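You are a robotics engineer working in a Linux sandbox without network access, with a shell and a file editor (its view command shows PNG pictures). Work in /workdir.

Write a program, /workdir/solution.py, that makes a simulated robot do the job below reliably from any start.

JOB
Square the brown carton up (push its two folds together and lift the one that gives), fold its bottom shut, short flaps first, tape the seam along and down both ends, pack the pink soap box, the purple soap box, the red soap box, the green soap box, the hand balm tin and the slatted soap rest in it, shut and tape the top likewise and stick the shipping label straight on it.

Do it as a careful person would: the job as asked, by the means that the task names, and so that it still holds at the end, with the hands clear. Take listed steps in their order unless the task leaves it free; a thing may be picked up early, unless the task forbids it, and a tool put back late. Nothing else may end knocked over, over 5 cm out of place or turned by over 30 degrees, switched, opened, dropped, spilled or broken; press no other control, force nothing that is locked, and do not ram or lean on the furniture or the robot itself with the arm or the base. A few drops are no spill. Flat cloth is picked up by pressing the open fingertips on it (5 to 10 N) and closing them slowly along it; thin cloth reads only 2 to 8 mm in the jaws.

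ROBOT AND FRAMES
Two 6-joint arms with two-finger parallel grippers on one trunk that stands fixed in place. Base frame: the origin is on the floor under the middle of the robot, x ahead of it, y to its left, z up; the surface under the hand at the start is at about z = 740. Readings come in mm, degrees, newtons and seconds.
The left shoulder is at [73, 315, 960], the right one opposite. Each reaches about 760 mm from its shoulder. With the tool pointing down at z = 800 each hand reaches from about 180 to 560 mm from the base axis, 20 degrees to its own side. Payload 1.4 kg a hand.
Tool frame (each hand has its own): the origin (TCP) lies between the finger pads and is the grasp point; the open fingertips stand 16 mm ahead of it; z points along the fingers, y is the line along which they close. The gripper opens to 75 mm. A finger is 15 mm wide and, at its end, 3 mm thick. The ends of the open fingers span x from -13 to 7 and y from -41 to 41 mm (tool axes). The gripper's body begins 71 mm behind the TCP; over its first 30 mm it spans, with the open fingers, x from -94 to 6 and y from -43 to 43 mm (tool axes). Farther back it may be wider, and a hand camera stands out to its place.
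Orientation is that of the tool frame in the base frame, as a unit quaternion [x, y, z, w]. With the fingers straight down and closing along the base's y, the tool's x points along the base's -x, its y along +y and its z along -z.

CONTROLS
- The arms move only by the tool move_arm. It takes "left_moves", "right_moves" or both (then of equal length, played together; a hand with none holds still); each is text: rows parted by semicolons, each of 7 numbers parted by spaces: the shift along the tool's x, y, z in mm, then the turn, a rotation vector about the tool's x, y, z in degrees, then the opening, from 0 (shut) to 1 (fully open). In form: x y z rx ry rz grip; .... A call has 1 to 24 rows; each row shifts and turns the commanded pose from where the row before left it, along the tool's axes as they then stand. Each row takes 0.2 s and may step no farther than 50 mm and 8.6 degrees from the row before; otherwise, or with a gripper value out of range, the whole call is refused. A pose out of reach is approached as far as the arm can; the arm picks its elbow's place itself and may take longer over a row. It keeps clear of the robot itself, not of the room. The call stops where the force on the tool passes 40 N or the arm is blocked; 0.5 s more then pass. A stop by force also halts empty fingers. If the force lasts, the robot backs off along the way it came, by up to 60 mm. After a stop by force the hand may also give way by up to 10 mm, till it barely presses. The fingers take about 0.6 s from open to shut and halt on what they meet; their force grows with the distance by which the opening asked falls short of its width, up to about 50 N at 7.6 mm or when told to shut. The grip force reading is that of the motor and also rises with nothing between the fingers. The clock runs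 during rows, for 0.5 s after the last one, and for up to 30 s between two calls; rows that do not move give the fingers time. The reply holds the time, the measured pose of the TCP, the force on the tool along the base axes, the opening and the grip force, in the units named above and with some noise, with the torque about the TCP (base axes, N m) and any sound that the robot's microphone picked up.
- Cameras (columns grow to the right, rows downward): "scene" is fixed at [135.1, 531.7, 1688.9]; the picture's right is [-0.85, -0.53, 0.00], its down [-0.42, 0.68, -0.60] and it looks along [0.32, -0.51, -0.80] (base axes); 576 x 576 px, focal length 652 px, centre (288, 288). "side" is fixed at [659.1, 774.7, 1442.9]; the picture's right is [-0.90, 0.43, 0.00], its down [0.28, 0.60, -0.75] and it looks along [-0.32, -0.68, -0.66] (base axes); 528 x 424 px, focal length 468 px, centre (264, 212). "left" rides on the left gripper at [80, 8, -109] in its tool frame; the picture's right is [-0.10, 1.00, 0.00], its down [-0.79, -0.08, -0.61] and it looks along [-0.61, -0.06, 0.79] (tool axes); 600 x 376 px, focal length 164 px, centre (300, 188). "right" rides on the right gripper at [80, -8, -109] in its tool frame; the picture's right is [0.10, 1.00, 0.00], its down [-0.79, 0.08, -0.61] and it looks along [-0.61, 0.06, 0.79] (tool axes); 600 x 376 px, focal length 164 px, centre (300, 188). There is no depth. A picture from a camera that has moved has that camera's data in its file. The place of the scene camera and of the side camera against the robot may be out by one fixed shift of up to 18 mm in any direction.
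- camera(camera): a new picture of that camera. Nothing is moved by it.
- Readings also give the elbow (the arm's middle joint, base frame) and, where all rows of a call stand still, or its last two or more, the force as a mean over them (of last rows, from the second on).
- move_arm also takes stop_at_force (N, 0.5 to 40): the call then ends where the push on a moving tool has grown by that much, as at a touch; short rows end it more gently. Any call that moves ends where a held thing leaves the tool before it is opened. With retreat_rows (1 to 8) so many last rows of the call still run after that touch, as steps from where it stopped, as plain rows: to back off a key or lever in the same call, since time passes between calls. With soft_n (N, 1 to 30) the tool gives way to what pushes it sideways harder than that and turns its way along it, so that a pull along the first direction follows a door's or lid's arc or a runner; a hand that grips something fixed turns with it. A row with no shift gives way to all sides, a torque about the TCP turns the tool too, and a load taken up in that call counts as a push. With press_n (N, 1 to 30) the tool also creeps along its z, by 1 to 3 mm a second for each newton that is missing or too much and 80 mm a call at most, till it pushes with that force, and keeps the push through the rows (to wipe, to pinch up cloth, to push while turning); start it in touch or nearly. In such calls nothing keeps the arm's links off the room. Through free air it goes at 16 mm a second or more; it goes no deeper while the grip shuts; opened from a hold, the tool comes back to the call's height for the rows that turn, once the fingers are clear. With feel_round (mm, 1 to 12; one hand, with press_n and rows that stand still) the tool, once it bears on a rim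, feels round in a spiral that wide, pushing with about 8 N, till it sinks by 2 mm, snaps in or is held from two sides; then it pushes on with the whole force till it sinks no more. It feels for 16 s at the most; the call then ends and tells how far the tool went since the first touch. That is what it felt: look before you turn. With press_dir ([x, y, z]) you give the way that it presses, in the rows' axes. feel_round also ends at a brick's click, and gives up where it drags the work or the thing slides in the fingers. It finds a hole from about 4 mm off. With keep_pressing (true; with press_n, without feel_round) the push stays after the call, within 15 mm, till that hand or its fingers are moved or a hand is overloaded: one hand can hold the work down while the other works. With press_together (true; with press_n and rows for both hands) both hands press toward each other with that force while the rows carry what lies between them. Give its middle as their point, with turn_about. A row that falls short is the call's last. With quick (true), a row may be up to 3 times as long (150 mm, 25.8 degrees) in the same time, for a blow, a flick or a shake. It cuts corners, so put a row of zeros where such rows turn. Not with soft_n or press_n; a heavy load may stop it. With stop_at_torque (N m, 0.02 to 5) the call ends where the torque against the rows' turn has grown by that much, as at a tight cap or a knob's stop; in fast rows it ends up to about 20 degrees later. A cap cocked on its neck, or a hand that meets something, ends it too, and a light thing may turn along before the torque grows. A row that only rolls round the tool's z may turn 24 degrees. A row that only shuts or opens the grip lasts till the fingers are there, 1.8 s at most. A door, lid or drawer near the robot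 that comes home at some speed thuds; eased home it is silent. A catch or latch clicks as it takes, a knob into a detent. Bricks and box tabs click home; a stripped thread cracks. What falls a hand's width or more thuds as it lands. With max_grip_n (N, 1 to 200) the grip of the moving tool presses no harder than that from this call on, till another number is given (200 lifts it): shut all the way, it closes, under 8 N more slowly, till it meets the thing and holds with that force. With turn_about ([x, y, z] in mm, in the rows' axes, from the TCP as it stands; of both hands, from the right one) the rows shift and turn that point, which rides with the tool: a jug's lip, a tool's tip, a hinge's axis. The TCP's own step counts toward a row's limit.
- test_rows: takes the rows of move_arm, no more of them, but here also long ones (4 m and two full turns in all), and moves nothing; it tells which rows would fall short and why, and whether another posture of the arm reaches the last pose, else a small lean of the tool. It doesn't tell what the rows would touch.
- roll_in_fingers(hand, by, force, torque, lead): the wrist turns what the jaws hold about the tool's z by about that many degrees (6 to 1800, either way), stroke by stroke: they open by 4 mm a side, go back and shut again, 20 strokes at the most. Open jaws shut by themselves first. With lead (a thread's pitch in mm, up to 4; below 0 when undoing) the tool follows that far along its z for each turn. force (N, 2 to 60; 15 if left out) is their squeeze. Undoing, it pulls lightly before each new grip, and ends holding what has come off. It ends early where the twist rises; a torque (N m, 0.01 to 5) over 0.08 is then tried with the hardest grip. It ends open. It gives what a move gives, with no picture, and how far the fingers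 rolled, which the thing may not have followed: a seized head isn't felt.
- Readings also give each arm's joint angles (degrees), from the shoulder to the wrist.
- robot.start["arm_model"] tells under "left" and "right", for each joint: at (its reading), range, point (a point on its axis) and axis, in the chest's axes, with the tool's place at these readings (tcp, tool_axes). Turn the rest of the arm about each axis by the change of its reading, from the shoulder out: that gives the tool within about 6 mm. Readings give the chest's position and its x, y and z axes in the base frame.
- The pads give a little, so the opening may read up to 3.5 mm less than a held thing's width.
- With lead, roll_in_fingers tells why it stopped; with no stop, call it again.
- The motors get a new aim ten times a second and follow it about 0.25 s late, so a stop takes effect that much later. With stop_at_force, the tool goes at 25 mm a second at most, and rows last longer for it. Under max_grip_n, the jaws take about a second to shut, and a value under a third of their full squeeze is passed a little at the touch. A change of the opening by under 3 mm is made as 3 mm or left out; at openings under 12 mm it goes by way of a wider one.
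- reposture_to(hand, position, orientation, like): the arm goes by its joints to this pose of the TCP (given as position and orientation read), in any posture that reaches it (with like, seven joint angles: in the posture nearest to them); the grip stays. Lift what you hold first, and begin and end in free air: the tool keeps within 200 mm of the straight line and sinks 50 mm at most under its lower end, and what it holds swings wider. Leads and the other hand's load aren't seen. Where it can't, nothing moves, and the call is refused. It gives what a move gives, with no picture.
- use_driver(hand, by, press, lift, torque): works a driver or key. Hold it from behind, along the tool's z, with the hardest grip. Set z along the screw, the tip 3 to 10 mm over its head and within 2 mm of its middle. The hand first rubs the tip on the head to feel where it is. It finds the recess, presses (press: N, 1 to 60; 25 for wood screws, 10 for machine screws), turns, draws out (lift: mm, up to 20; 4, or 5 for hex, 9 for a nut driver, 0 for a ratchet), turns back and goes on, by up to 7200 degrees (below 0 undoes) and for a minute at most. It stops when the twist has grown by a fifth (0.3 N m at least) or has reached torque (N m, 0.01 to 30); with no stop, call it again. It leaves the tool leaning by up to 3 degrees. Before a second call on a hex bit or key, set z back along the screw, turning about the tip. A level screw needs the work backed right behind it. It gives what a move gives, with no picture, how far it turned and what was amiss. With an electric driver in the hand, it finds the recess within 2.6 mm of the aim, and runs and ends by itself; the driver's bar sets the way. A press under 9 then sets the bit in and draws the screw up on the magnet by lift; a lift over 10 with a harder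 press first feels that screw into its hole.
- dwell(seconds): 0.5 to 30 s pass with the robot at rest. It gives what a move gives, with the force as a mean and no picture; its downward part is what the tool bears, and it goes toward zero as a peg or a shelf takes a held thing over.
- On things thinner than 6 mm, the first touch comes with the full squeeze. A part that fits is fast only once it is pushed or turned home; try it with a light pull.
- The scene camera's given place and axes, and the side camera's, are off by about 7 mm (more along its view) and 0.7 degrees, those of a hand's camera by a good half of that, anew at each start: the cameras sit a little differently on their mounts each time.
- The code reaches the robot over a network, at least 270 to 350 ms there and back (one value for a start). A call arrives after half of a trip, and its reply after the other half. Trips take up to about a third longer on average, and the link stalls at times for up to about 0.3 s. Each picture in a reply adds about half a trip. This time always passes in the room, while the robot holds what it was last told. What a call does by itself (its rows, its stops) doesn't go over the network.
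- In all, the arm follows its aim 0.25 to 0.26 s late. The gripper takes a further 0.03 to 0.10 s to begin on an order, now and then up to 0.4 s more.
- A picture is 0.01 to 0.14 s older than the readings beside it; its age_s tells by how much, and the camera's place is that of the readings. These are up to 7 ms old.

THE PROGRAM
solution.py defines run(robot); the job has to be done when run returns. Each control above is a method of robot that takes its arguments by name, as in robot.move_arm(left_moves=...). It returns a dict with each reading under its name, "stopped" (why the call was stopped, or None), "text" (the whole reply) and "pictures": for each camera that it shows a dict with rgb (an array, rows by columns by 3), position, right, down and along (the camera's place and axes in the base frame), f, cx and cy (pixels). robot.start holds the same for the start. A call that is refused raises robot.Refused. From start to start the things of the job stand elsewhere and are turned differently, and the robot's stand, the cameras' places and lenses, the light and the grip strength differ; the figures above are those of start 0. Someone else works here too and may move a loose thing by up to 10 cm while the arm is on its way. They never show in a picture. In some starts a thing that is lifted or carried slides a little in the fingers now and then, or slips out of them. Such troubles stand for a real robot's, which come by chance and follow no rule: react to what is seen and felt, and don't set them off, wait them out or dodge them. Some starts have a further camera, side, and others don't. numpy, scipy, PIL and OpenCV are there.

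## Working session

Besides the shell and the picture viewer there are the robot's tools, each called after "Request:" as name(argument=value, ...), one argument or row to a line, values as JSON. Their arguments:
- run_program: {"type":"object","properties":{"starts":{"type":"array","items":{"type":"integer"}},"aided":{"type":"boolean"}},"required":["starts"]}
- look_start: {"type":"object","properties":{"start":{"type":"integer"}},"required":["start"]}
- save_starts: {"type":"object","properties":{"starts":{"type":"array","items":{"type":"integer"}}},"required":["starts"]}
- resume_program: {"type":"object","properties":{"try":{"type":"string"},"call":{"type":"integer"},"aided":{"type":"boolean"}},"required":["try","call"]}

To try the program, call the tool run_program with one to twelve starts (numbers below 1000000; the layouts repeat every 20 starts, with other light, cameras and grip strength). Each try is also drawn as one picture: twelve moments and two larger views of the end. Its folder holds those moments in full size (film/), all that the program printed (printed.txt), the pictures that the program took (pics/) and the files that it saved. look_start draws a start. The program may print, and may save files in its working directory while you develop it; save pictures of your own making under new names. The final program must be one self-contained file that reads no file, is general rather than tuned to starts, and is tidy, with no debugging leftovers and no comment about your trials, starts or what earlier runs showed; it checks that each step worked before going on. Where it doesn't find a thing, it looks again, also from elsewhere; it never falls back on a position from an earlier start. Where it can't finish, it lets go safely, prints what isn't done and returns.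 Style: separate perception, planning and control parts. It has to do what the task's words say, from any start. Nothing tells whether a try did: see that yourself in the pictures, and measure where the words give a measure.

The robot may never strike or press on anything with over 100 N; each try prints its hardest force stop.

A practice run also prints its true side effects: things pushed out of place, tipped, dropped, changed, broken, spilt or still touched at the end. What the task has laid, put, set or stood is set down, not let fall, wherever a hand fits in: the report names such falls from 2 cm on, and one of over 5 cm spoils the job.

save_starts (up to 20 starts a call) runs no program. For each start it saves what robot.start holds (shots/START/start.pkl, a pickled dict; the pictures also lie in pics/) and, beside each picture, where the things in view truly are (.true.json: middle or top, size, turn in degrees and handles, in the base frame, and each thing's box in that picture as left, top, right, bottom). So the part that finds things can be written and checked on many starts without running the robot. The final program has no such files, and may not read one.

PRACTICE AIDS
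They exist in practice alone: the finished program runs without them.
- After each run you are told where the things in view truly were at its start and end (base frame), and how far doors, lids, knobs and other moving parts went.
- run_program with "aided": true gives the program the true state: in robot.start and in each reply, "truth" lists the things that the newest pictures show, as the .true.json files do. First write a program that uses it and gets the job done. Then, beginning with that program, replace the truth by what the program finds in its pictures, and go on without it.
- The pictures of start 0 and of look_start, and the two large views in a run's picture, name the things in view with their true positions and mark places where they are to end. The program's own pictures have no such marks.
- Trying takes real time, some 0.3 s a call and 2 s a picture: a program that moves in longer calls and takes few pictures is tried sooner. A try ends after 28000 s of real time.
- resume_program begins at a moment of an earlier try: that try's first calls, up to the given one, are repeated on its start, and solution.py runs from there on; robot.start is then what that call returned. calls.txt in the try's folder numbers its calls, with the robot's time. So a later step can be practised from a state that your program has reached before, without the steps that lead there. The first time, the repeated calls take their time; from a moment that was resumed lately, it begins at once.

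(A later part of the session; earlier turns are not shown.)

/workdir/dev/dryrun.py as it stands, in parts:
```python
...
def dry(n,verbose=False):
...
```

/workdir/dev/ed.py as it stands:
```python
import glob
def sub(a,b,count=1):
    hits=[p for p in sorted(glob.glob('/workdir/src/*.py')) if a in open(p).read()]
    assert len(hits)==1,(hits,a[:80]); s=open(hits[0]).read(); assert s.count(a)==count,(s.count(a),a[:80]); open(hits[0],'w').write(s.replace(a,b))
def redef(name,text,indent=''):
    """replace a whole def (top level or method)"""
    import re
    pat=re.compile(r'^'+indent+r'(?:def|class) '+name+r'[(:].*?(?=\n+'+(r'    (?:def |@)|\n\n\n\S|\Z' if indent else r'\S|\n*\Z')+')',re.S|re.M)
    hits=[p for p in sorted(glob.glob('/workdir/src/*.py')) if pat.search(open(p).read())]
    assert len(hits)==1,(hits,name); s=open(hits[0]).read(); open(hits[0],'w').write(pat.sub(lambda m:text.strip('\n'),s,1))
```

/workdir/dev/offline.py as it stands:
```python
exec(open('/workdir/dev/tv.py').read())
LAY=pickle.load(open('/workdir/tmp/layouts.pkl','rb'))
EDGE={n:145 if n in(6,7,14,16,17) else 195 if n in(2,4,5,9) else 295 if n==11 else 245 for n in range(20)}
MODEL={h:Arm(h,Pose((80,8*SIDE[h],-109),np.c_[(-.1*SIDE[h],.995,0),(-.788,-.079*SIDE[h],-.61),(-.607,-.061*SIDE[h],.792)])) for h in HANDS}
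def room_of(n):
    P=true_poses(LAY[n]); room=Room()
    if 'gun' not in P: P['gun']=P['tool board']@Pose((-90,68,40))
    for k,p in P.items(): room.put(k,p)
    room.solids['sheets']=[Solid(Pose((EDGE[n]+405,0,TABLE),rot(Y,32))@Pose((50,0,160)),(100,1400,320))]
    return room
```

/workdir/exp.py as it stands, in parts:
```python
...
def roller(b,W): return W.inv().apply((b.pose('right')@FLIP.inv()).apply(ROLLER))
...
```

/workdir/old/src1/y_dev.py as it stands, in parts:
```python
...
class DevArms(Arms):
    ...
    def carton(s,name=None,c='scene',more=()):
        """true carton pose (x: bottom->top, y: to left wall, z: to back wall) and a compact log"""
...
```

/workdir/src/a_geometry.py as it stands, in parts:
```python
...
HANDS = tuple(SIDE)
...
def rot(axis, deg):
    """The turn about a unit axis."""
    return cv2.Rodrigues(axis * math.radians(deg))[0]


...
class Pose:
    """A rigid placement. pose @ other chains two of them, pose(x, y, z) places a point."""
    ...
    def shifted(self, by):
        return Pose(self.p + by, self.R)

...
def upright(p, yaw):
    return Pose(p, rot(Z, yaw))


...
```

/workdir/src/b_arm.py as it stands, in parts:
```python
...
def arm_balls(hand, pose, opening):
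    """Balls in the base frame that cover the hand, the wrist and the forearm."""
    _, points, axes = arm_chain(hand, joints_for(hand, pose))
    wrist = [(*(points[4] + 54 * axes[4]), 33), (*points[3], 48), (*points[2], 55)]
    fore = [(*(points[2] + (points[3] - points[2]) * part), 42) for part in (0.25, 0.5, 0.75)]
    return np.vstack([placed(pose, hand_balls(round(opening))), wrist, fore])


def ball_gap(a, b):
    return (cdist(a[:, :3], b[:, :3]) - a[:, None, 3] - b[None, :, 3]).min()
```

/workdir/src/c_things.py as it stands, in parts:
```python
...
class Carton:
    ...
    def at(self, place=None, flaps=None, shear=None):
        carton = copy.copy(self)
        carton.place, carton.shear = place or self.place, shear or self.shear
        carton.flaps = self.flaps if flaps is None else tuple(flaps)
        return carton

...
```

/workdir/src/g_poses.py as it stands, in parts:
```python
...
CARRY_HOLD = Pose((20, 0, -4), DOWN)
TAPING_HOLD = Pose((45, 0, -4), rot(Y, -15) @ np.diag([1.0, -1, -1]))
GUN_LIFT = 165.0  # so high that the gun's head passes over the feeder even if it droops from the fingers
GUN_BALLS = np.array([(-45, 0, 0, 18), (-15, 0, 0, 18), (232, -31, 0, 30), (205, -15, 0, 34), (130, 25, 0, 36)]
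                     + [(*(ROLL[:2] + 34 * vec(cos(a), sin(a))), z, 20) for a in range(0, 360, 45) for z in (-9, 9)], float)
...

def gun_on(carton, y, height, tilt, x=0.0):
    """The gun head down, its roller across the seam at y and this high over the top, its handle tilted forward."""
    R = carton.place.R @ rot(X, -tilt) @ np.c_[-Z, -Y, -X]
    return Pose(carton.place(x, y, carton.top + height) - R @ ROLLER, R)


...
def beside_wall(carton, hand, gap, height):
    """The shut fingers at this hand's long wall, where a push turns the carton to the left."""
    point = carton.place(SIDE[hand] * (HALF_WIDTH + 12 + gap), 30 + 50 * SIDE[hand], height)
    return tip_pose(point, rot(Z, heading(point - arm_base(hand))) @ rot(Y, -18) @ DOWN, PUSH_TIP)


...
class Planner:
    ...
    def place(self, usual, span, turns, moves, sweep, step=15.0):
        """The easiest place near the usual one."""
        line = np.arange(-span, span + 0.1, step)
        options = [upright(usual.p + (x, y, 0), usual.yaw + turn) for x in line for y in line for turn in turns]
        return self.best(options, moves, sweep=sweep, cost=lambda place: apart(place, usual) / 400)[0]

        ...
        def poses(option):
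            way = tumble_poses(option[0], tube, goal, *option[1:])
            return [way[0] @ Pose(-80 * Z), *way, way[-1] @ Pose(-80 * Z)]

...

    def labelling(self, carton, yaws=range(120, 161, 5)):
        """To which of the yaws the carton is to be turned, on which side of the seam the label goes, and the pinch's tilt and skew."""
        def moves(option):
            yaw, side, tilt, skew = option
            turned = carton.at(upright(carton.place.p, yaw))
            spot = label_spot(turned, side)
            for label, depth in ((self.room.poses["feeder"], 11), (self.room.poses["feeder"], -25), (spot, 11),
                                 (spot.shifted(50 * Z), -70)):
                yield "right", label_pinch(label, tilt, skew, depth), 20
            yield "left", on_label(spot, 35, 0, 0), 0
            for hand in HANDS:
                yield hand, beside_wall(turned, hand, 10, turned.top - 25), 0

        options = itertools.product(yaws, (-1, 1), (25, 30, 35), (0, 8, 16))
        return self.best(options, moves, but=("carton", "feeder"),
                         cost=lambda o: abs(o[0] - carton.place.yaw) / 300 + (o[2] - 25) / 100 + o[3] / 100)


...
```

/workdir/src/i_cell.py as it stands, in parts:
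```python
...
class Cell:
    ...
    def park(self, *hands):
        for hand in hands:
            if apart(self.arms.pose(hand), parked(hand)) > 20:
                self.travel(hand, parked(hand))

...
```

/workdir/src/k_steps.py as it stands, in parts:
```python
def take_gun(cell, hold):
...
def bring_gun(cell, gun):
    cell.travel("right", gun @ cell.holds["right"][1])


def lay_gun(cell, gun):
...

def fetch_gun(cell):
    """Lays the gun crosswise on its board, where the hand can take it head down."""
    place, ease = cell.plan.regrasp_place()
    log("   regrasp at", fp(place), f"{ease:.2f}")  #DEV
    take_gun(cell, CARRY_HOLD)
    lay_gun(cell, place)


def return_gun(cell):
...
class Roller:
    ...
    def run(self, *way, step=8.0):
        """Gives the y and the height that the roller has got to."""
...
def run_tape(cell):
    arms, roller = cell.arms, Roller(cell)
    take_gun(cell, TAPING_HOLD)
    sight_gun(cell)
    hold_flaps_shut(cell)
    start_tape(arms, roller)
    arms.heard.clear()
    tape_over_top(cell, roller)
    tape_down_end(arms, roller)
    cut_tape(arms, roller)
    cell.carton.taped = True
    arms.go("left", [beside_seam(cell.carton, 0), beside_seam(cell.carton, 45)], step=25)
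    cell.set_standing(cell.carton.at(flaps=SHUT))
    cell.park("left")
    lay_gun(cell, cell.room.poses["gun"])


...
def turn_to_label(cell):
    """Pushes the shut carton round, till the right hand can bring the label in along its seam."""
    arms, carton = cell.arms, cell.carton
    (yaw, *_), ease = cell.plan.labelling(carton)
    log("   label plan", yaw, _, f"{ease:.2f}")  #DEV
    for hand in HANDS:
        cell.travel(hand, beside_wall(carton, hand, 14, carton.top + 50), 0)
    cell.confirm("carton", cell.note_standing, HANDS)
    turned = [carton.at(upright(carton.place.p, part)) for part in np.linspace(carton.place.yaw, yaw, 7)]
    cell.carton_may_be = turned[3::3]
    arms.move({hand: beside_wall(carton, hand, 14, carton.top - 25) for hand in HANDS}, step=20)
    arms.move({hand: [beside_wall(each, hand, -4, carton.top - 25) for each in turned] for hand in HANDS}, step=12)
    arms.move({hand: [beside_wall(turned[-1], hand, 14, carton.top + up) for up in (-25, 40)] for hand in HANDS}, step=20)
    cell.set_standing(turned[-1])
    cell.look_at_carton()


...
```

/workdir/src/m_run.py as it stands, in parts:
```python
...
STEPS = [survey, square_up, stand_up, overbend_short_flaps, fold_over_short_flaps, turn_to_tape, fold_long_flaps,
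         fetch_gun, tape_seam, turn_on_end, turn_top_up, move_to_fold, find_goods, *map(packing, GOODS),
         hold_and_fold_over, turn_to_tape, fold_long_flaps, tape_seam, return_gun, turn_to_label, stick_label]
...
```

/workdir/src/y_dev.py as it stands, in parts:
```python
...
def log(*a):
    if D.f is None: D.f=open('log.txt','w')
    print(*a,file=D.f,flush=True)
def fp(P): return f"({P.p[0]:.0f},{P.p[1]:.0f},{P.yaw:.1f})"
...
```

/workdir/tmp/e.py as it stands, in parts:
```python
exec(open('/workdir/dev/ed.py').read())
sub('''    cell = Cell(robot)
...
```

View /workdir/tmp/a.png

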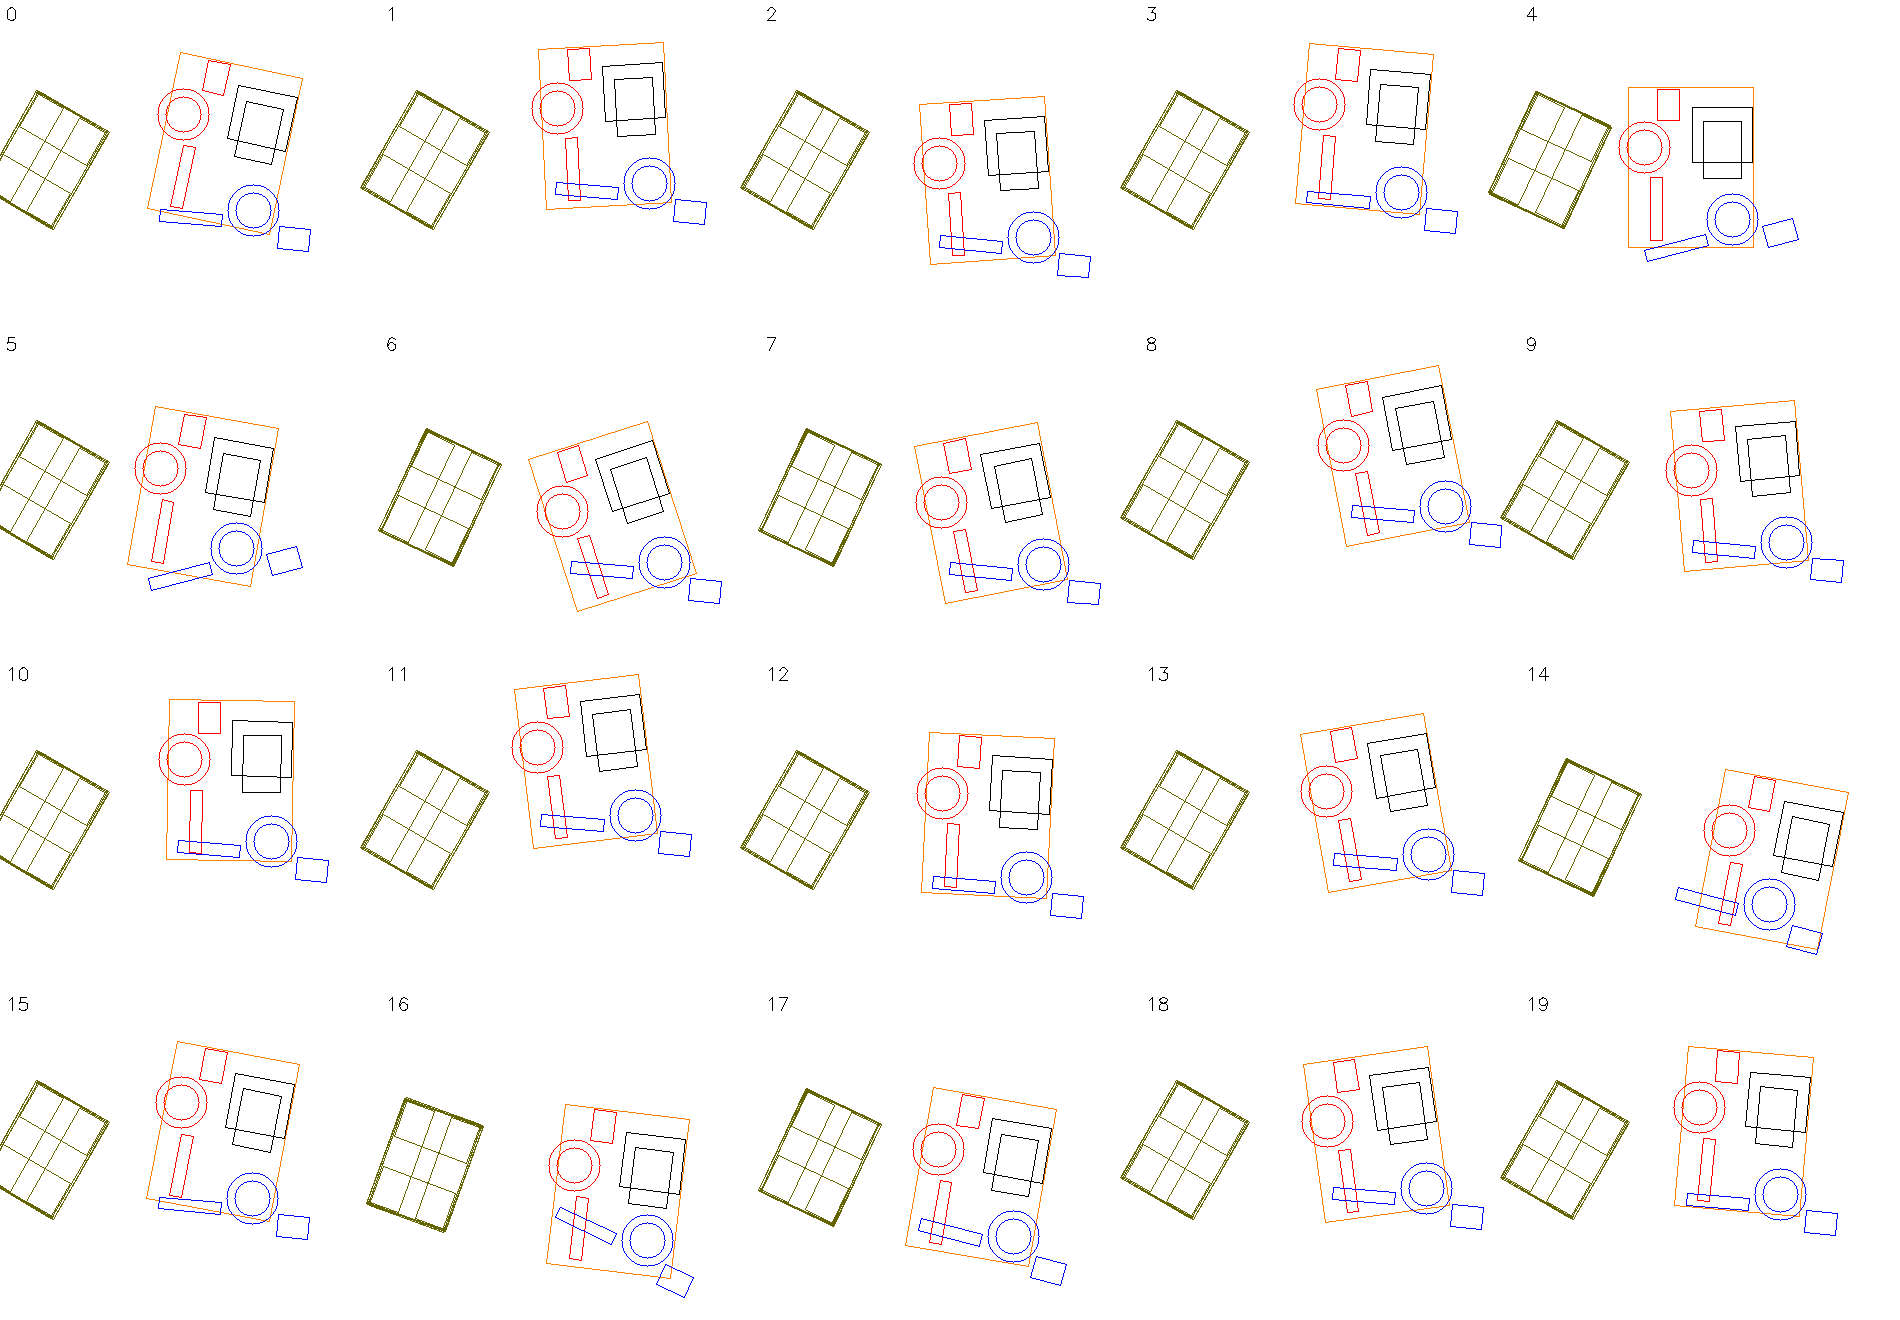

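```bash
cd /workdir && cat > tmp/e1.py <<'E'
exec(open('/workdir/dev/ed.py').read())
sub('''GUN_LIFT = 165.0  # so high that the gun's head passes over the feeder even if it droops from the fingers
''','''GUN_LIFT = 165.0
''')
sub('''def gun_on(carton, y, height, tilt, x=0.0):''','''def head_up(gun):
    """The gun lifted from where it lies, so that its head passes over the feeder even if it droops from the fingers."""
    return gun.shifted(GUN_LIFT * Z) @ Pose((0, 0, 0), rot(Y, -35))


def gun_on(carton, y, height, tilt, x=0.0):''')
sub('''def fetch_gun(cell):''','''def swing_gun(cell, place):
    """Carries the gun to another place on its board."""
    take_gun(cell, CARRY_HOLD)
    bring_gun(cell, head_up(cell.room.poses["gun"]))
    bring_gun(cell, head_up(place))
    lay_gun(cell, place)


def fetch_gun(cell):''')
sub('''  #DEV
    take_gun(cell, CARRY_HOLD)
    lay_gun(cell, place)
''','''  #DEV
    swing_gun(cell, place)
''')
sub('''        take_gun(cell, CARRY_HOLD)
        lay_gun(cell, cell.gun_home)''','''        swing_gun(cell, cell.gun_home)''')
sub('''    cell.park("left")
    lay_gun(cell, cell.room.poses["gun"])''','''    cell.park("left")
    roller.run((152, 55, 25, 0, 0), (45, 60, 15, 0, 0), (-154, 48, 0, 0, 0), step=30)
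    lay_gun(cell, cell.room.poses["gun"])''')
sub('yaws=range(120, 161, 5)','yaws=range(120, 141, 5)')
E
python3 tmp/e1.py; grep -n "def roller\|def run(self, \*way" -A8 src/k_steps.py | head -20; cat src/h_arms.py | sed -n 1,120p
```

```text
67:    def run(self, *way, step=8.0):
68-        """Gives the y and the height that the roller has got to."""
69-        arms, carton, (_, hold) = self.cell.arms, self.cell.carton, self.cell.holds["right"]
70-        arms.go("right", [with_gun(gun_on(carton, y, height + self.higher, tilt, self.aside), hold,
71-                                   carton.place.R @ (0, ahead, up)) for y, height, tilt, ahead, up in way], step=step, turn=4)
72-        astray, y, height = (carton.place.inv() @ arms.pose("right") @ hold.inv()).apply(ROLLER)
73-        self.aside = float(np.clip(self.aside - 0.7 * astray, -15, 15))
74-        log_gun(self.cell, np.array(way[-1]))  #DEV
75-        return y, height - carton.top
# --------------------------------------------------------------------------------------
# Control: the arms
# --------------------------------------------------------------------------------------
class Trouble(Exception):
    """A step didn't work."""


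class Arms:
    """Moves the hands through true poses in the base frame and keeps their readings."""

    def __init__(self, robot):
        self.robot = robot
        self.reading = robot.start
        self.heard = []
        self.told = {hand: self.read_pose(hand) for hand in HANDS}
        self.opening = {hand: min(self.width(hand), FULL_OPENING) for hand in HANDS}
        self.model = {hand: Arm(hand, self.told[hand].inv() @ camera_pose(robot.start["pictures"][hand]))
                      for hand in HANDS}

    def read_pose(self, hand):
        turn = Rotation.from_quat(self.reading[hand + "_orientation"])
        return Pose(self.reading[hand + "_position"], turn.as_matrix())

    def pose(self, hand):
        return self.model[hand].true(self.read_pose(hand))

    def aim(self, hand):
        return self.model[hand].true(self.told[hand])

    def tip(self, hand):
        return self.pose(hand)(0, 0, FINGERTIP)

    def force(self, hand):
        return vec(*self.reading[hand + "_ft_force"])

    def width(self, hand):
        return self.reading[hand + "_gripper_width"]

    def balls(self, hand):
        return arm_balls(hand, self.pose(hand), self.width(hand))

    def move(self, ways, openings=None, step=40.0, turn=8.0, **options):
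        """Leads each hand through its pose or list of poses, in time with the other.
        False if it ended early at a touch that the options asked for."""
        ways = {hand: [self.model[hand].to_read(pose) for pose in ([way] if isinstance(way, Pose) else way)]
                for hand, way in ways.items()}
        self.opening.update(openings or {})
        rows = {hand: [] for hand in ways}
        last = dict(self.told)
        for goals in zip(*ways.values()):
            legs = [(hand, last[hand], goal) for hand, goal in zip(ways, goals)]
            count = max(max(np.linalg.norm(b.p - a.p) / step, np.linalg.norm(rotvec(a.R.T @ b.R)) / turn)
                        for _, a, b in legs)
            count = max(1, math.ceil(count - 1e-6))
            for hand, a, b in legs:
                rows[hand] += [a.toward(b, (i + 1) / count) for i in range(count)]
                last[hand] = b
        for first in range(0, len(next(iter(rows.values()))), 24):
            moves = {hand + "_moves": self._rows(hand, rows[hand][first:first + 24]) for hand in ways}
            self._take(self.robot.move_arm(**moves, **options))
            if self.reading["stopped"]:
                if "stop_at_force" in options:
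                    self.resync(*ways)
                    return False
                self.resync(*HANDS)
                raise Trouble(f"a move ended early ({self.reading['stopped']})")
            for hand in ways:
                if f"{hand} hand out of reach" in self.reading["text"]:
                    meant = self.told[hand]
                    self.resync(hand)
                    if apart(meant, self.told[hand]) > 35:
                        raise Trouble(f"the {hand} hand can't reach that far")
        return True

    def go(self, hand, way, opening=None, **options):
        return self.move({hand: way}, None if opening is None else {hand: opening}, **options)

    def approach(self, hand, near, goal, **options):
        """Goes to goal by way of near, making up for as much as the soft arm misses near by."""
        self.go(hand, near, **options)
        self.go(hand, goal.shifted(near.p - self.pose(hand).p), **options)

    def grip(self, hand, opening, **options):
        self.opening[hand] = opening
        self._take(self.robot.move_arm(**{hand + "_moves": self._rows(hand, [self.told[hand]])}, **options))
        return self.width(hand)

    def dwell(self, seconds):
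        self._take(self.robot.dwell(seconds=seconds))

    def resync(self, *hands):
        """Takes where the hands are for what they were told: true after a stop and in free air."""
        for hand in hands:
            self.told[hand] = self.read_pose(hand)

    def take_for_aim(self, hand, pose):
        self.told[hand] = self.model[hand].to_read(pose)

    def picture(self, hand):
        return self.robot.camera(camera=hand)["pictures"][hand]

    def _take(self, reading):
        self.reading = reading
        for line in reading["text"].splitlines():
            if line.startswith("heard:"):
                self.heard += [sound.strip() for sound in line[6:].split(",")]

    def _rows(self, hand, poses):
        rows = []
        for pose in poses:
            leg = self.told[hand].inv() @ pose
            numbers = (*leg.p, *rotvec(leg.R), self.opening[hand] / FULL_OPENING)
            rows.append(" ".join(f"{number:.4f}" for number in numbers))
            self.told[hand] = pose
        return ";".join(rows)
```

```bash
cd /workdir && cat > tmp/e2.py <<'E'
exec(open('/workdir/dev/ed.py').read())
sub('''    log("   label plan", yaw, _, f"{ease:.2f}")  #DEV
''','''    log("   label plan", yaw, _, f"{ease:.2f}")  #DEV
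    if carton.place.yaw > yaw - 4:
        return
''')
E
python3 tmp/e2.py; cat > tmp/a1.py <<'E'
exec(open('/workdir/dev/routes.py').read().split("for n in sys.argv")[0])
_t=turn_to_label
def turn_to_label(cell):
    c=cell.carton; out=[]
    for yaw in range(110,161,10):
        o,e=cell.plan.labelling(c,[yaw]); t=c.at(upright(c.place.p,yaw))
        out.append(f"{yaw}:{e:.2f}/a{ball_gap(*[arm_balls(h,beside_wall(t,h,-4,t.top-25),0) for h in HANDS]):.0f}")
    print('   ',fp(c.place),cell.plan.labelling(c)[0],*out)
    _t(cell)
turn_to_label.__name__='turn_to_label'; STEPS[24]=turn_to_label
for n in sys.argv[1:]: dry(int(n))
E
(python3 tmp/a1.py 0 1 2 3 4 5 6 7 8 9 > tmp/o1 &  python3 tmp/a1.py 10 11 12 13 14 15 16 17 18 19 > tmp/o2; wait); cat tmp/o1 tmp/o2 | grep -v "move_to_fold\|tumble\|pick_up\|peel_label" | sed 's/fold_long_f m-0 g99 a27 | //'
```

```text
    (430,5,60.0) (140, -1, 25, 0) 110:0.67/a89 120:0.65/a82 130:0.67/a68 140:0.73/a51 150:0.66/a25 160:0.24/a1
0 | fetch_gun m-0 g4to a36 | tape_seam m-0 g2to a16 | tape_seam m10 g1to a18 | 511s
    (430,5,60.0) (140, -1, 25, 0) 110:0.67/a89 120:0.65/a82 130:0.67/a68 140:0.73/a51 150:0.66/a25 160:0.24/a1
1 | fetch_gun m-0 g4to a44 | tape_seam m-0 g1to a16 | tape_seam m10 g1to a18 | 513s
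    (430,5,60.0) (140, -1, 25, 0) 110:0.67/a89 120:0.65/a82 130:0.67/a68 140:0.73/a51 150:0.66/a25 160:0.24/a1
2 | fetch_gun m-0 g4to a50 | tape_seam m-0 g1to a16 | tape_seam m10 g2to a15 | 535s
    (430,5,60.0) (140, -1, 25, 0) 110:0.67/a89 120:0.65/a82 130:0.67/a68 140:0.73/a51 150:0.66/a25 160:0.24/a1
3 | fetch_gun m-0 g4to a36 | tape_seam m-0 g1to a16 | tape_seam m10 g1to a18 | 513s
    (430,5,60.0) (135, 1, 30, 8) 110:0.64/a89 120:0.65/a82 130:0.67/a68 140:0.73/a51 150:0.66/a25 160:0.24/a1
4 | fetch_gun m6 g5to a38 | tape_seam m4 g2to a16 | tape_seam m10 g2to a15 | stick_label m3 g-3la a62 | 528s
    (430,5,60.0) (135, 1, 30, 8) 110:0.63/a89 120:0.63/a82 130:0.67/a68 140:0.73/a51 150:0.66/a25 160:0.24/a1
5 | fetch_gun m-0 g4to a38 | tape_seam m-0 g2to a16 | tape_seam m10 g2to a18 | stick_label m1 g-3la a61 | 521s
    (430,5,60.0) (120, -1, 35, 0) 110:0.67/a89 120:0.65/a82 130:0.67/a68 140:0.68/a51 150:0.66/a25 160:0.24/a1
6 | fetch_gun m15 g4to a52 | tape_seam m10 g1to a23 | tape_seam m10 g1to a15 | return_gun m10 g2to a99 | 536s
   left look find_goods dry over [ 0. 38.  0.  0.  0.  0.] top 1104 minx 265 short 0 0.1s 
    (430,5,60.0) (140, -1, 25, 0) 110:0.67/a89 120:0.65/a82 130:0.67/a68 140:0.73/a51 150:0.66/a25 160:0.24/a1
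7 | square_up m10 g0ro a94 | fetch_gun m10 g4to a39 | tape_seam m10 g1to a23 | tape_seam m10 g1to a15 | 548s
   right bring_gun lay_gun swing_gun over [0. 0. 1. 0. 0. 2.] top 949 minx 339 short 0 0.0s feeder gap drooped [  7. 254.]
    (445,-10,60.0) (140, -1, 25, 0) 110:0.67/a87 120:0.64/a81 130:0.67/a64 140:0.72/a44 150:0.65/a18 160:-0.54/a-6
8 | fetch_gun m-0 g3to a37 | tape_seam m-0 g0to a16 | tape_seam m10 g-0to a15 | 514s
   left look find_goods dry over [ 0. 22.  0. 38.  0.  0.] top 1188 minx 351 short 0 0.1s 
    (430,5,60.0) (140, -1, 25, 0) 110:0.67/a89 120:0.65/a82 130:0.67/a68 140:0.73/a51 150:0.66/a25 160:0.24/a1
9 | fetch_gun m-0 g4to a48 | tape_seam m-0 g1to a20 | tape_seam m10 g1to a15 | 528s
    (430,5,60.0) (140, -1, 25, 0) 110:0.67/a89 120:0.65/a82 130:0.67/a68 140:0.73/a51 150:0.66/a25 160:0.24/a1
10 | fetch_gun m-0 g3to a50 | tape_seam m-0 g1to a16 | tape_seam m10 g1to a15 | 510s
   right bring_gun sight_gun run_tape over [0. 3. 0. 0. 0. 0.] top 1095 minx 446 short 0 0.0s feeder gap drooped [ 9. 77.]
    (430,5,60.0) (140, -1, 25, 0) 110:0.67/a89 120:0.65/a82 130:0.67/a68 140:0.73/a51 150:0.66/a25 160:0.24/a1
11 | fetch_gun m-0 g3to a38 | tape_seam m-0 g0to a16 | tape_seam m10 g1to a18 | return_gun m2 g6to a99 | 519s
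    (430,5,60.0) (140, -1, 25, 0) 110:0.67/a89 120:0.65/a82 130:0.67/a68 140:0.73/a51 150:0.66/a25 160:0.24/a1
12 | fetch_gun m-0 g4to a40 | tape_seam m-0 g2to a16 | tape_seam m10 g2to a18 | 524s
    (430,5,60.0) (140, -1, 25, 0) 110:0.67/a89 120:0.65/a82 130:0.67/a68 140:0.73/a51 150:0.66/a25 160:0.24/a1
13 | fetch_gun m-0 g3to a41 | tape_seam m-0 g1to a20 | tape_seam m10 g1to a18 | 511s
    (430,-10,65.0) (140, -1, 30, 0) 110:0.62/a88 120:0.67/a82 130:0.60/a67 140:0.68/a50 150:0.69/a25 160:0.58/a4
14 | fetch_gun m4 g5to a38 | tape_seam m10 g2to a23 | tape_seam m10 g2to a15 | return_gun m3 g7to a99 | 542s
    (430,5,60.0) (140, -1, 25, 0) 110:0.67/a89 120:0.65/a82 130:0.67/a68 140:0.73/a51 150:0.66/a25 160:0.24/a1
15 | fetch_gun m-0 g4to a38 | tape_seam m-0 g1to a16 | pack the sl m13 g5go a90 | tape_seam m10 g1to a18 | 514s
    (400,-55,55.0) (135, -1, 30, 0) 110:0.30/a85 120:0.56/a80 130:0.69/a66 140:0.71/a47 150:0.59/a31 160:0.89/a20
16 | fetch_gun m3 g4to a39 | tape_seam m10 g2to a19 | tape_seam m10 g-4ro a19 | stick_label m3 g-2la a65 | 546s
   left look find_goods dry over [ 0. 38.  0.  0.  0.  0.] top 1109 minx 269 short 0 0.1s 
   left pack step dry over [ 0. 59.  0.  0.  4.  0.] top 1171 minx 274 short 0 0.1s 
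    (430,5,60.0) (140, -1, 25, 8) 110:0.67/a89 120:0.65/a82 130:0.67/a68 140:0.73/a51 150:0.66/a25 160:0.24/a1
17 | square_up m10 g-1ro a93 | stand_up m5 g1ro a99 | fetch_gun m4 g5to a39 | tape_seam m10 g2to a23 | tape_seam m10 g2to a15 | 543s
    (430,5,60.0) (140, -1, 25, 0) 110:0.67/a89 120:0.65/a82 130:0.67/a68 140:0.73/a51 150:0.66/a25 160:0.24/a1
18 | fetch_gun m-0 g3to a41 | tape_seam m-0 g1to a20 | tape_seam m10 g1to a18 | 514s
    (430,5,60.0) (140, -1, 25, 0) 110:0.67/a89 120:0.65/a82 130:0.67/a68 140:0.73/a51 150:0.66/a25 160:0.24/a1
19 | fetch_gun m-0 g4to a36 | tape_seam m-0 g1to a16 | tape_seam m10 g1to a18 | 521s
```

```bash
cd /workdir
./rs 93_210 7 "UPTO=9"
```

```text
093_start210 155
```

Request:
resume_program(
  try="093_start210",
  call=155,
)

```text
start 210: the program ran to its end; ended at 466 s after 63 calls; force stops 0; side effects: none; picture: runs/094_start210/film.png
truly, at the start (base frame, mm): brown carton middle [406.0, 22.0, 742.0], turned -90.0 degrees; pink soap box middle [332.0, 313.0, 766.0], turned -84.0 degrees; brown carton inside top [361.0, 22.0, 823.0], turned -90.0 degrees; purple soap box middle [337.0, 223.0, 766.0], turned -86.0 degrees; red soap box middle [445.0, 320.0, 766.0], turned -88.0 degrees; green soap box middle [450.0, 230.0, 766.0], turned -90.0 degrees; hand balm tin middle [545.0, 328.0, 763.0], turned -87.0 degrees; slatted soap rest middle [566.0, 237.0, 760.0], turned 3.0 degrees; shipping label middle [542.0, -474.0, 826.0], turned -91.0 degrees; order board middle [447.0, 275.0, 745.0], turned -87.0 degrees; brown carton back bottom flap middle [314.0, -138.0, 751.0], turned to 0.0 degrees (shut 90.0, open 0.0); brown carton front bottom flap middle [314.0, 22.0, 742.0], turned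 to 0.0 degrees (shut 90.0, open 0.0); brown carton left bottom flap middle [318.0, 52.0, 748.0], turned to 0.0 degrees (shut 90.0, open 0.0); brown carton back wall middle [406.0, -138.0, 751.0], turned to 178.0 degrees (shut 90.0, open 0.0); brown carton left wall middle [406.0, 52.0, 748.0], turned to 2.0 degrees (shut 90.0, open 0.0); brown carton back top flap middle [497.0, -138.0, 751.0], turned to 0.0 degrees (shut 90.0, open 0.0)
truly, at the end (base frame, mm): brown carton middle [397.0, -104.0, 871.0], turned -24.0 degrees; pink soap box middle [332.0, 313.0, 766.0], turned -84.0 degrees; brown carton inside top [430.0, -30.0, 916.0], turned -24.0 degrees; purple soap box middle [337.0, 223.0, 766.0], turned -86.0 degrees; red soap box middle [445.0, 320.0, 766.0], turned -88.0 degrees; green soap box middle [450.0, 230.0, 766.0], turned -90.0 degrees; hand balm tin middle [545.0, 328.0, 763.0], turned -87.0 degrees; slatted soap rest middle [566.0, 237.0, 760.0], turned 3.0 degrees; shipping label middle [542.0, -474.0, 826.0], turned -91.0 degrees; brown carton front bottom flap middle [414.0, -67.0, 922.0], turned to 90.3 degrees (shut 90.0, open 0.0); brown carton left bottom flap middle [367.0, -4.0, 917.0], turned to 91.7 degrees (shut 90.0, open 0.0); brown carton back bottom flap middle [453.0, 5.0, 922.0], turned to 90.3 degrees (shut 90.0, open 0.0); brown carton right bottom flap middle [499.0, -58.0, 917.0], turned to 91.9 degrees (shut 90.0, open 0.0); brown carton left wall middle [331.0, 14.0, 871.0], turned to 87.6 degrees (shut 90.0, open 0.0); brown carton back wall middle [469.0, 43.0, 871.0], turned to 92.4 degrees (shut 90.0, open 0.0); brown carton right wall middle [536.0, -76.0, 871.0], turned to 87.6 degrees (shut 90.0, open 0.0)
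truly, parts that move: brown carton back bottom flap turns from 90 (shut) to 0 (open) degrees: 0 at the start, -14.1 to 90.3 on the way, 90.3 at the end; brown carton front bottom flap turns from 90 (shut) to 0 (open) degrees: 0 at the start, -3.3 to 90.4 on the way, 90.3 at the end; brown carton left bottom flap turns from 90 (shut) to 0 (open) degrees: 0 at the start, 0 to 154.6 on the way, 91.7 at the end; brown carton back wall turns from 90 (shut) to 0 (open) degrees: 178 at the start, 45 to 178 on the way, 92.4 at the end; brown carton left wall turns from 90 (shut) to 0 (open) degrees: 2 at the start, 2 to 135 on the way, 87.6 at the end; brown carton back top flap turns from 90 (shut) to 0 (open) degrees: 0 at the start, -0.4 to 2.3 on the way, 1.9 at the end; brown carton front top flap turns from 90 (shut) to 0 (open) degrees: 0 at the start, 0 to 1.6 on the way, 1.6 at the end; brown carton left top flap turns from 90 (shut) to 0 (open) degrees: 0 at the start, 0 to 4.3 on the way, 1.1 at the end
```

```bash
cd /workdir && ./lg 94 | cut -c1-200 | head -70; python3 dev/rec.py 94_210 0 20 r | cut -c1-220; ls runs/094_start210/film
```

```text
#### 094_start210
== 7 fetch_gun [155] t=320.1 real 0
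 regrasp at (373,-362,-95.0) 1.00
 gun (413,-351,-0.2) z40 up1 sure 0.73 
 gun (376,-363,-94.4) z40 up1 sure 0.64 
== 8 tape_seam [170] t=352.0 real 46
 gun (374,-365,-93.3) z40 up1 sure 0.79 
 standing (434,-26,66.7) flaps [54 52 87 86] sh 88.5 sure 0.77
 [181] seen [18.9 -156.8 34.3] sure 0.43 roller [0.6 -154.2 41.3] F [-1.6 2.1 -4.5] w21.8
 holds at [1.4 63.8 -10.7]
 [185] [-150 -43 0 0 0] roller [3.4 -146.4 -45.8] F [2.4 -4.6 -2.7] w21.8
 [186] [-129 -43 0 6.5 0 ] roller [3.4 -123.1 -42 ] F [1.1 -7.1 -2.4] w21.8
 [187] [-129 -15 0 5 2] roller [0.9 -124.6 -9.5] F [-2.8 0.7 -7.6] w21.8
 [188] [-128 8 0 1.2 2 ] roller [-1.7 -117.7 13.4] F [-2.4 5.3 -6.5] w21.8
 [189] [-125 18 0 1 2] roller [-0.1 -113.6 23.1] F [-0.5 1.3 -6.4] w21.8
 [190] [-104 15 0 1.5 -3 ] roller [-7.6 -85.7 11.6] F [-2 1.1 -3.9] w21.8
 [191] [-65 14 1 1.5 -8 ] roller [-3.9 -48.1 10.2] F [2.5 -3.4 4.2] w21.8
 [192] [-34 14 3 1.5 -8 ] roller [-1.9 -17.8 10.1] F [1.4 -1.9 4.9] w21.8
 [196] [5 14 17 1.5 -8 ] roller [4 20 10.7] F [0.4 -1.9 4.8] w21.8
 [197] [45 14 30 1.5 -8 ] roller [3.4 55.8 11.3] F [-0.1 -0.9 4.4] w21.8
 [198] [90 14 42 1.5 -8 ] roller [2.4 99.2 12.2] F [0.5 -0.2 4.7] w21.8
 [199] [122 13 43 1.5 -3 ] roller [-5.6 138.2 -0.9] F [-3 -1.1 -7.2] w21.8
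 [200] [118 -18 49 -3 -2] roller [-4.5 118.6 -22.3] F [0.4 2 -2.6] w21.8
 [201] [115 -43 50 -5 -1.5] roller [0.3 116.8 -43.2] F [-0.8 4.6 -2.4] w21.8
 TEXT[202] ['heard: snap']
 [202] [115 -45 36 -4 0] roller [5.6 118.7 -42 ] F [2.3 5.3 -5.5] w21.8
 [203] [150 -43 25 0 0] roller [2 150.1 -36.8] F [0.7 0.3 -3.4] w21.8
 [206] [-154 48 0 0 0] roller [-1.4 -148.9 42 ] F [-2.2 4.4 -7.2] w21.8
 gun (375,-362,-92.5) z40 up1 sure 0.79 
 standing (434,-28,66.4) flaps [87 85 86 83] sh 88.5 sure 0.88
 tape [38 38 40 41 41 41 41 42 43 42 43 45 44]
== END [218] t=465.5 real 220
00_0s.png
01_32s.png
02_54s.png
03_84s.png
04_112s.png
05_145s.png
06_172s.png
07_215s.png
08_269s.png
09_333s.png
10_391s.png
11_466s.png
```

View /workdir/runs/094_start210/film.png

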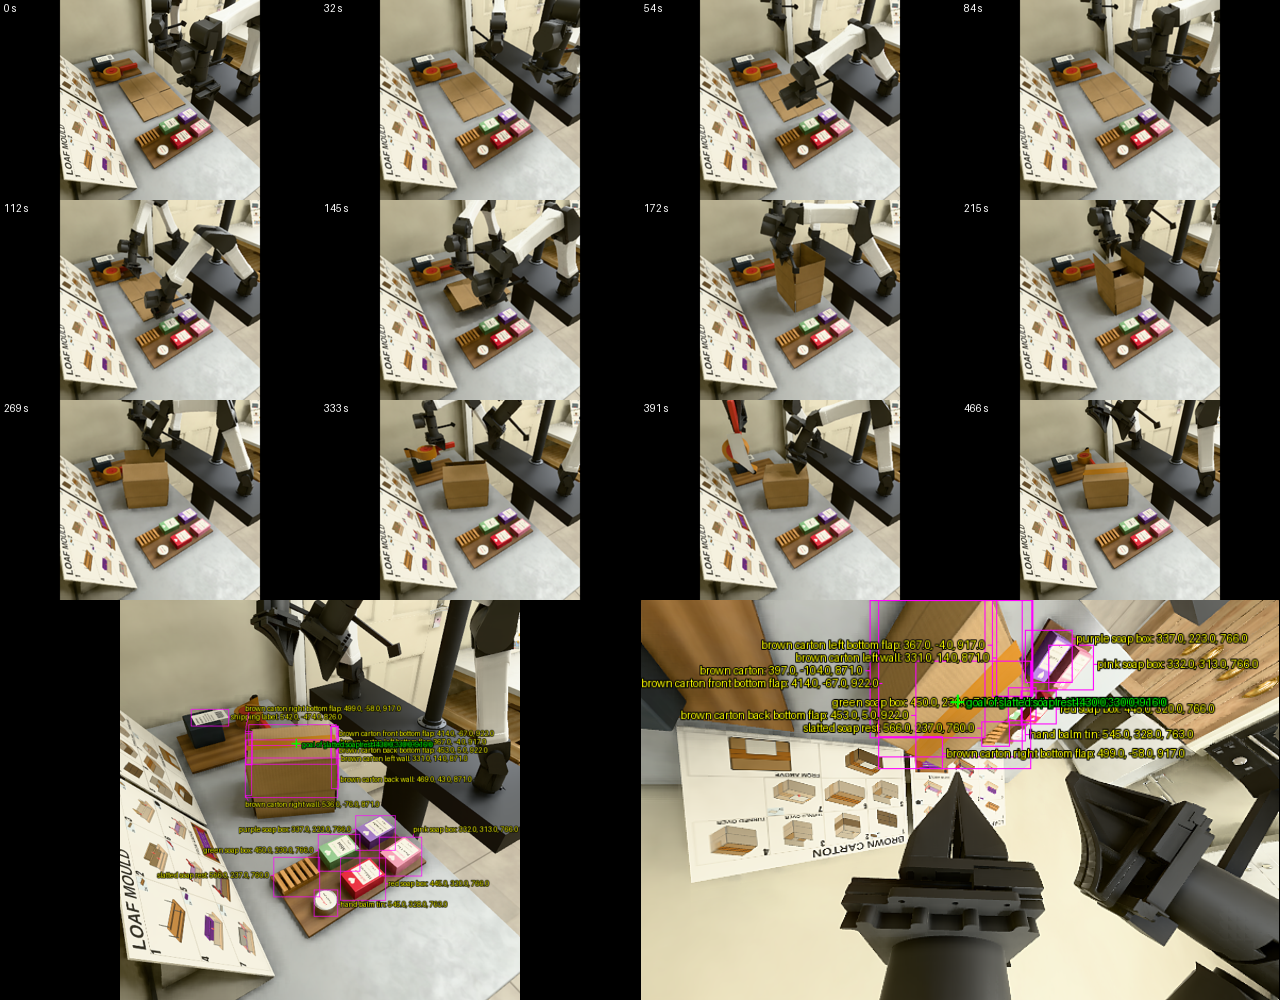

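```bash
cd /workdir && ./mk
```

```text
(no output)
```

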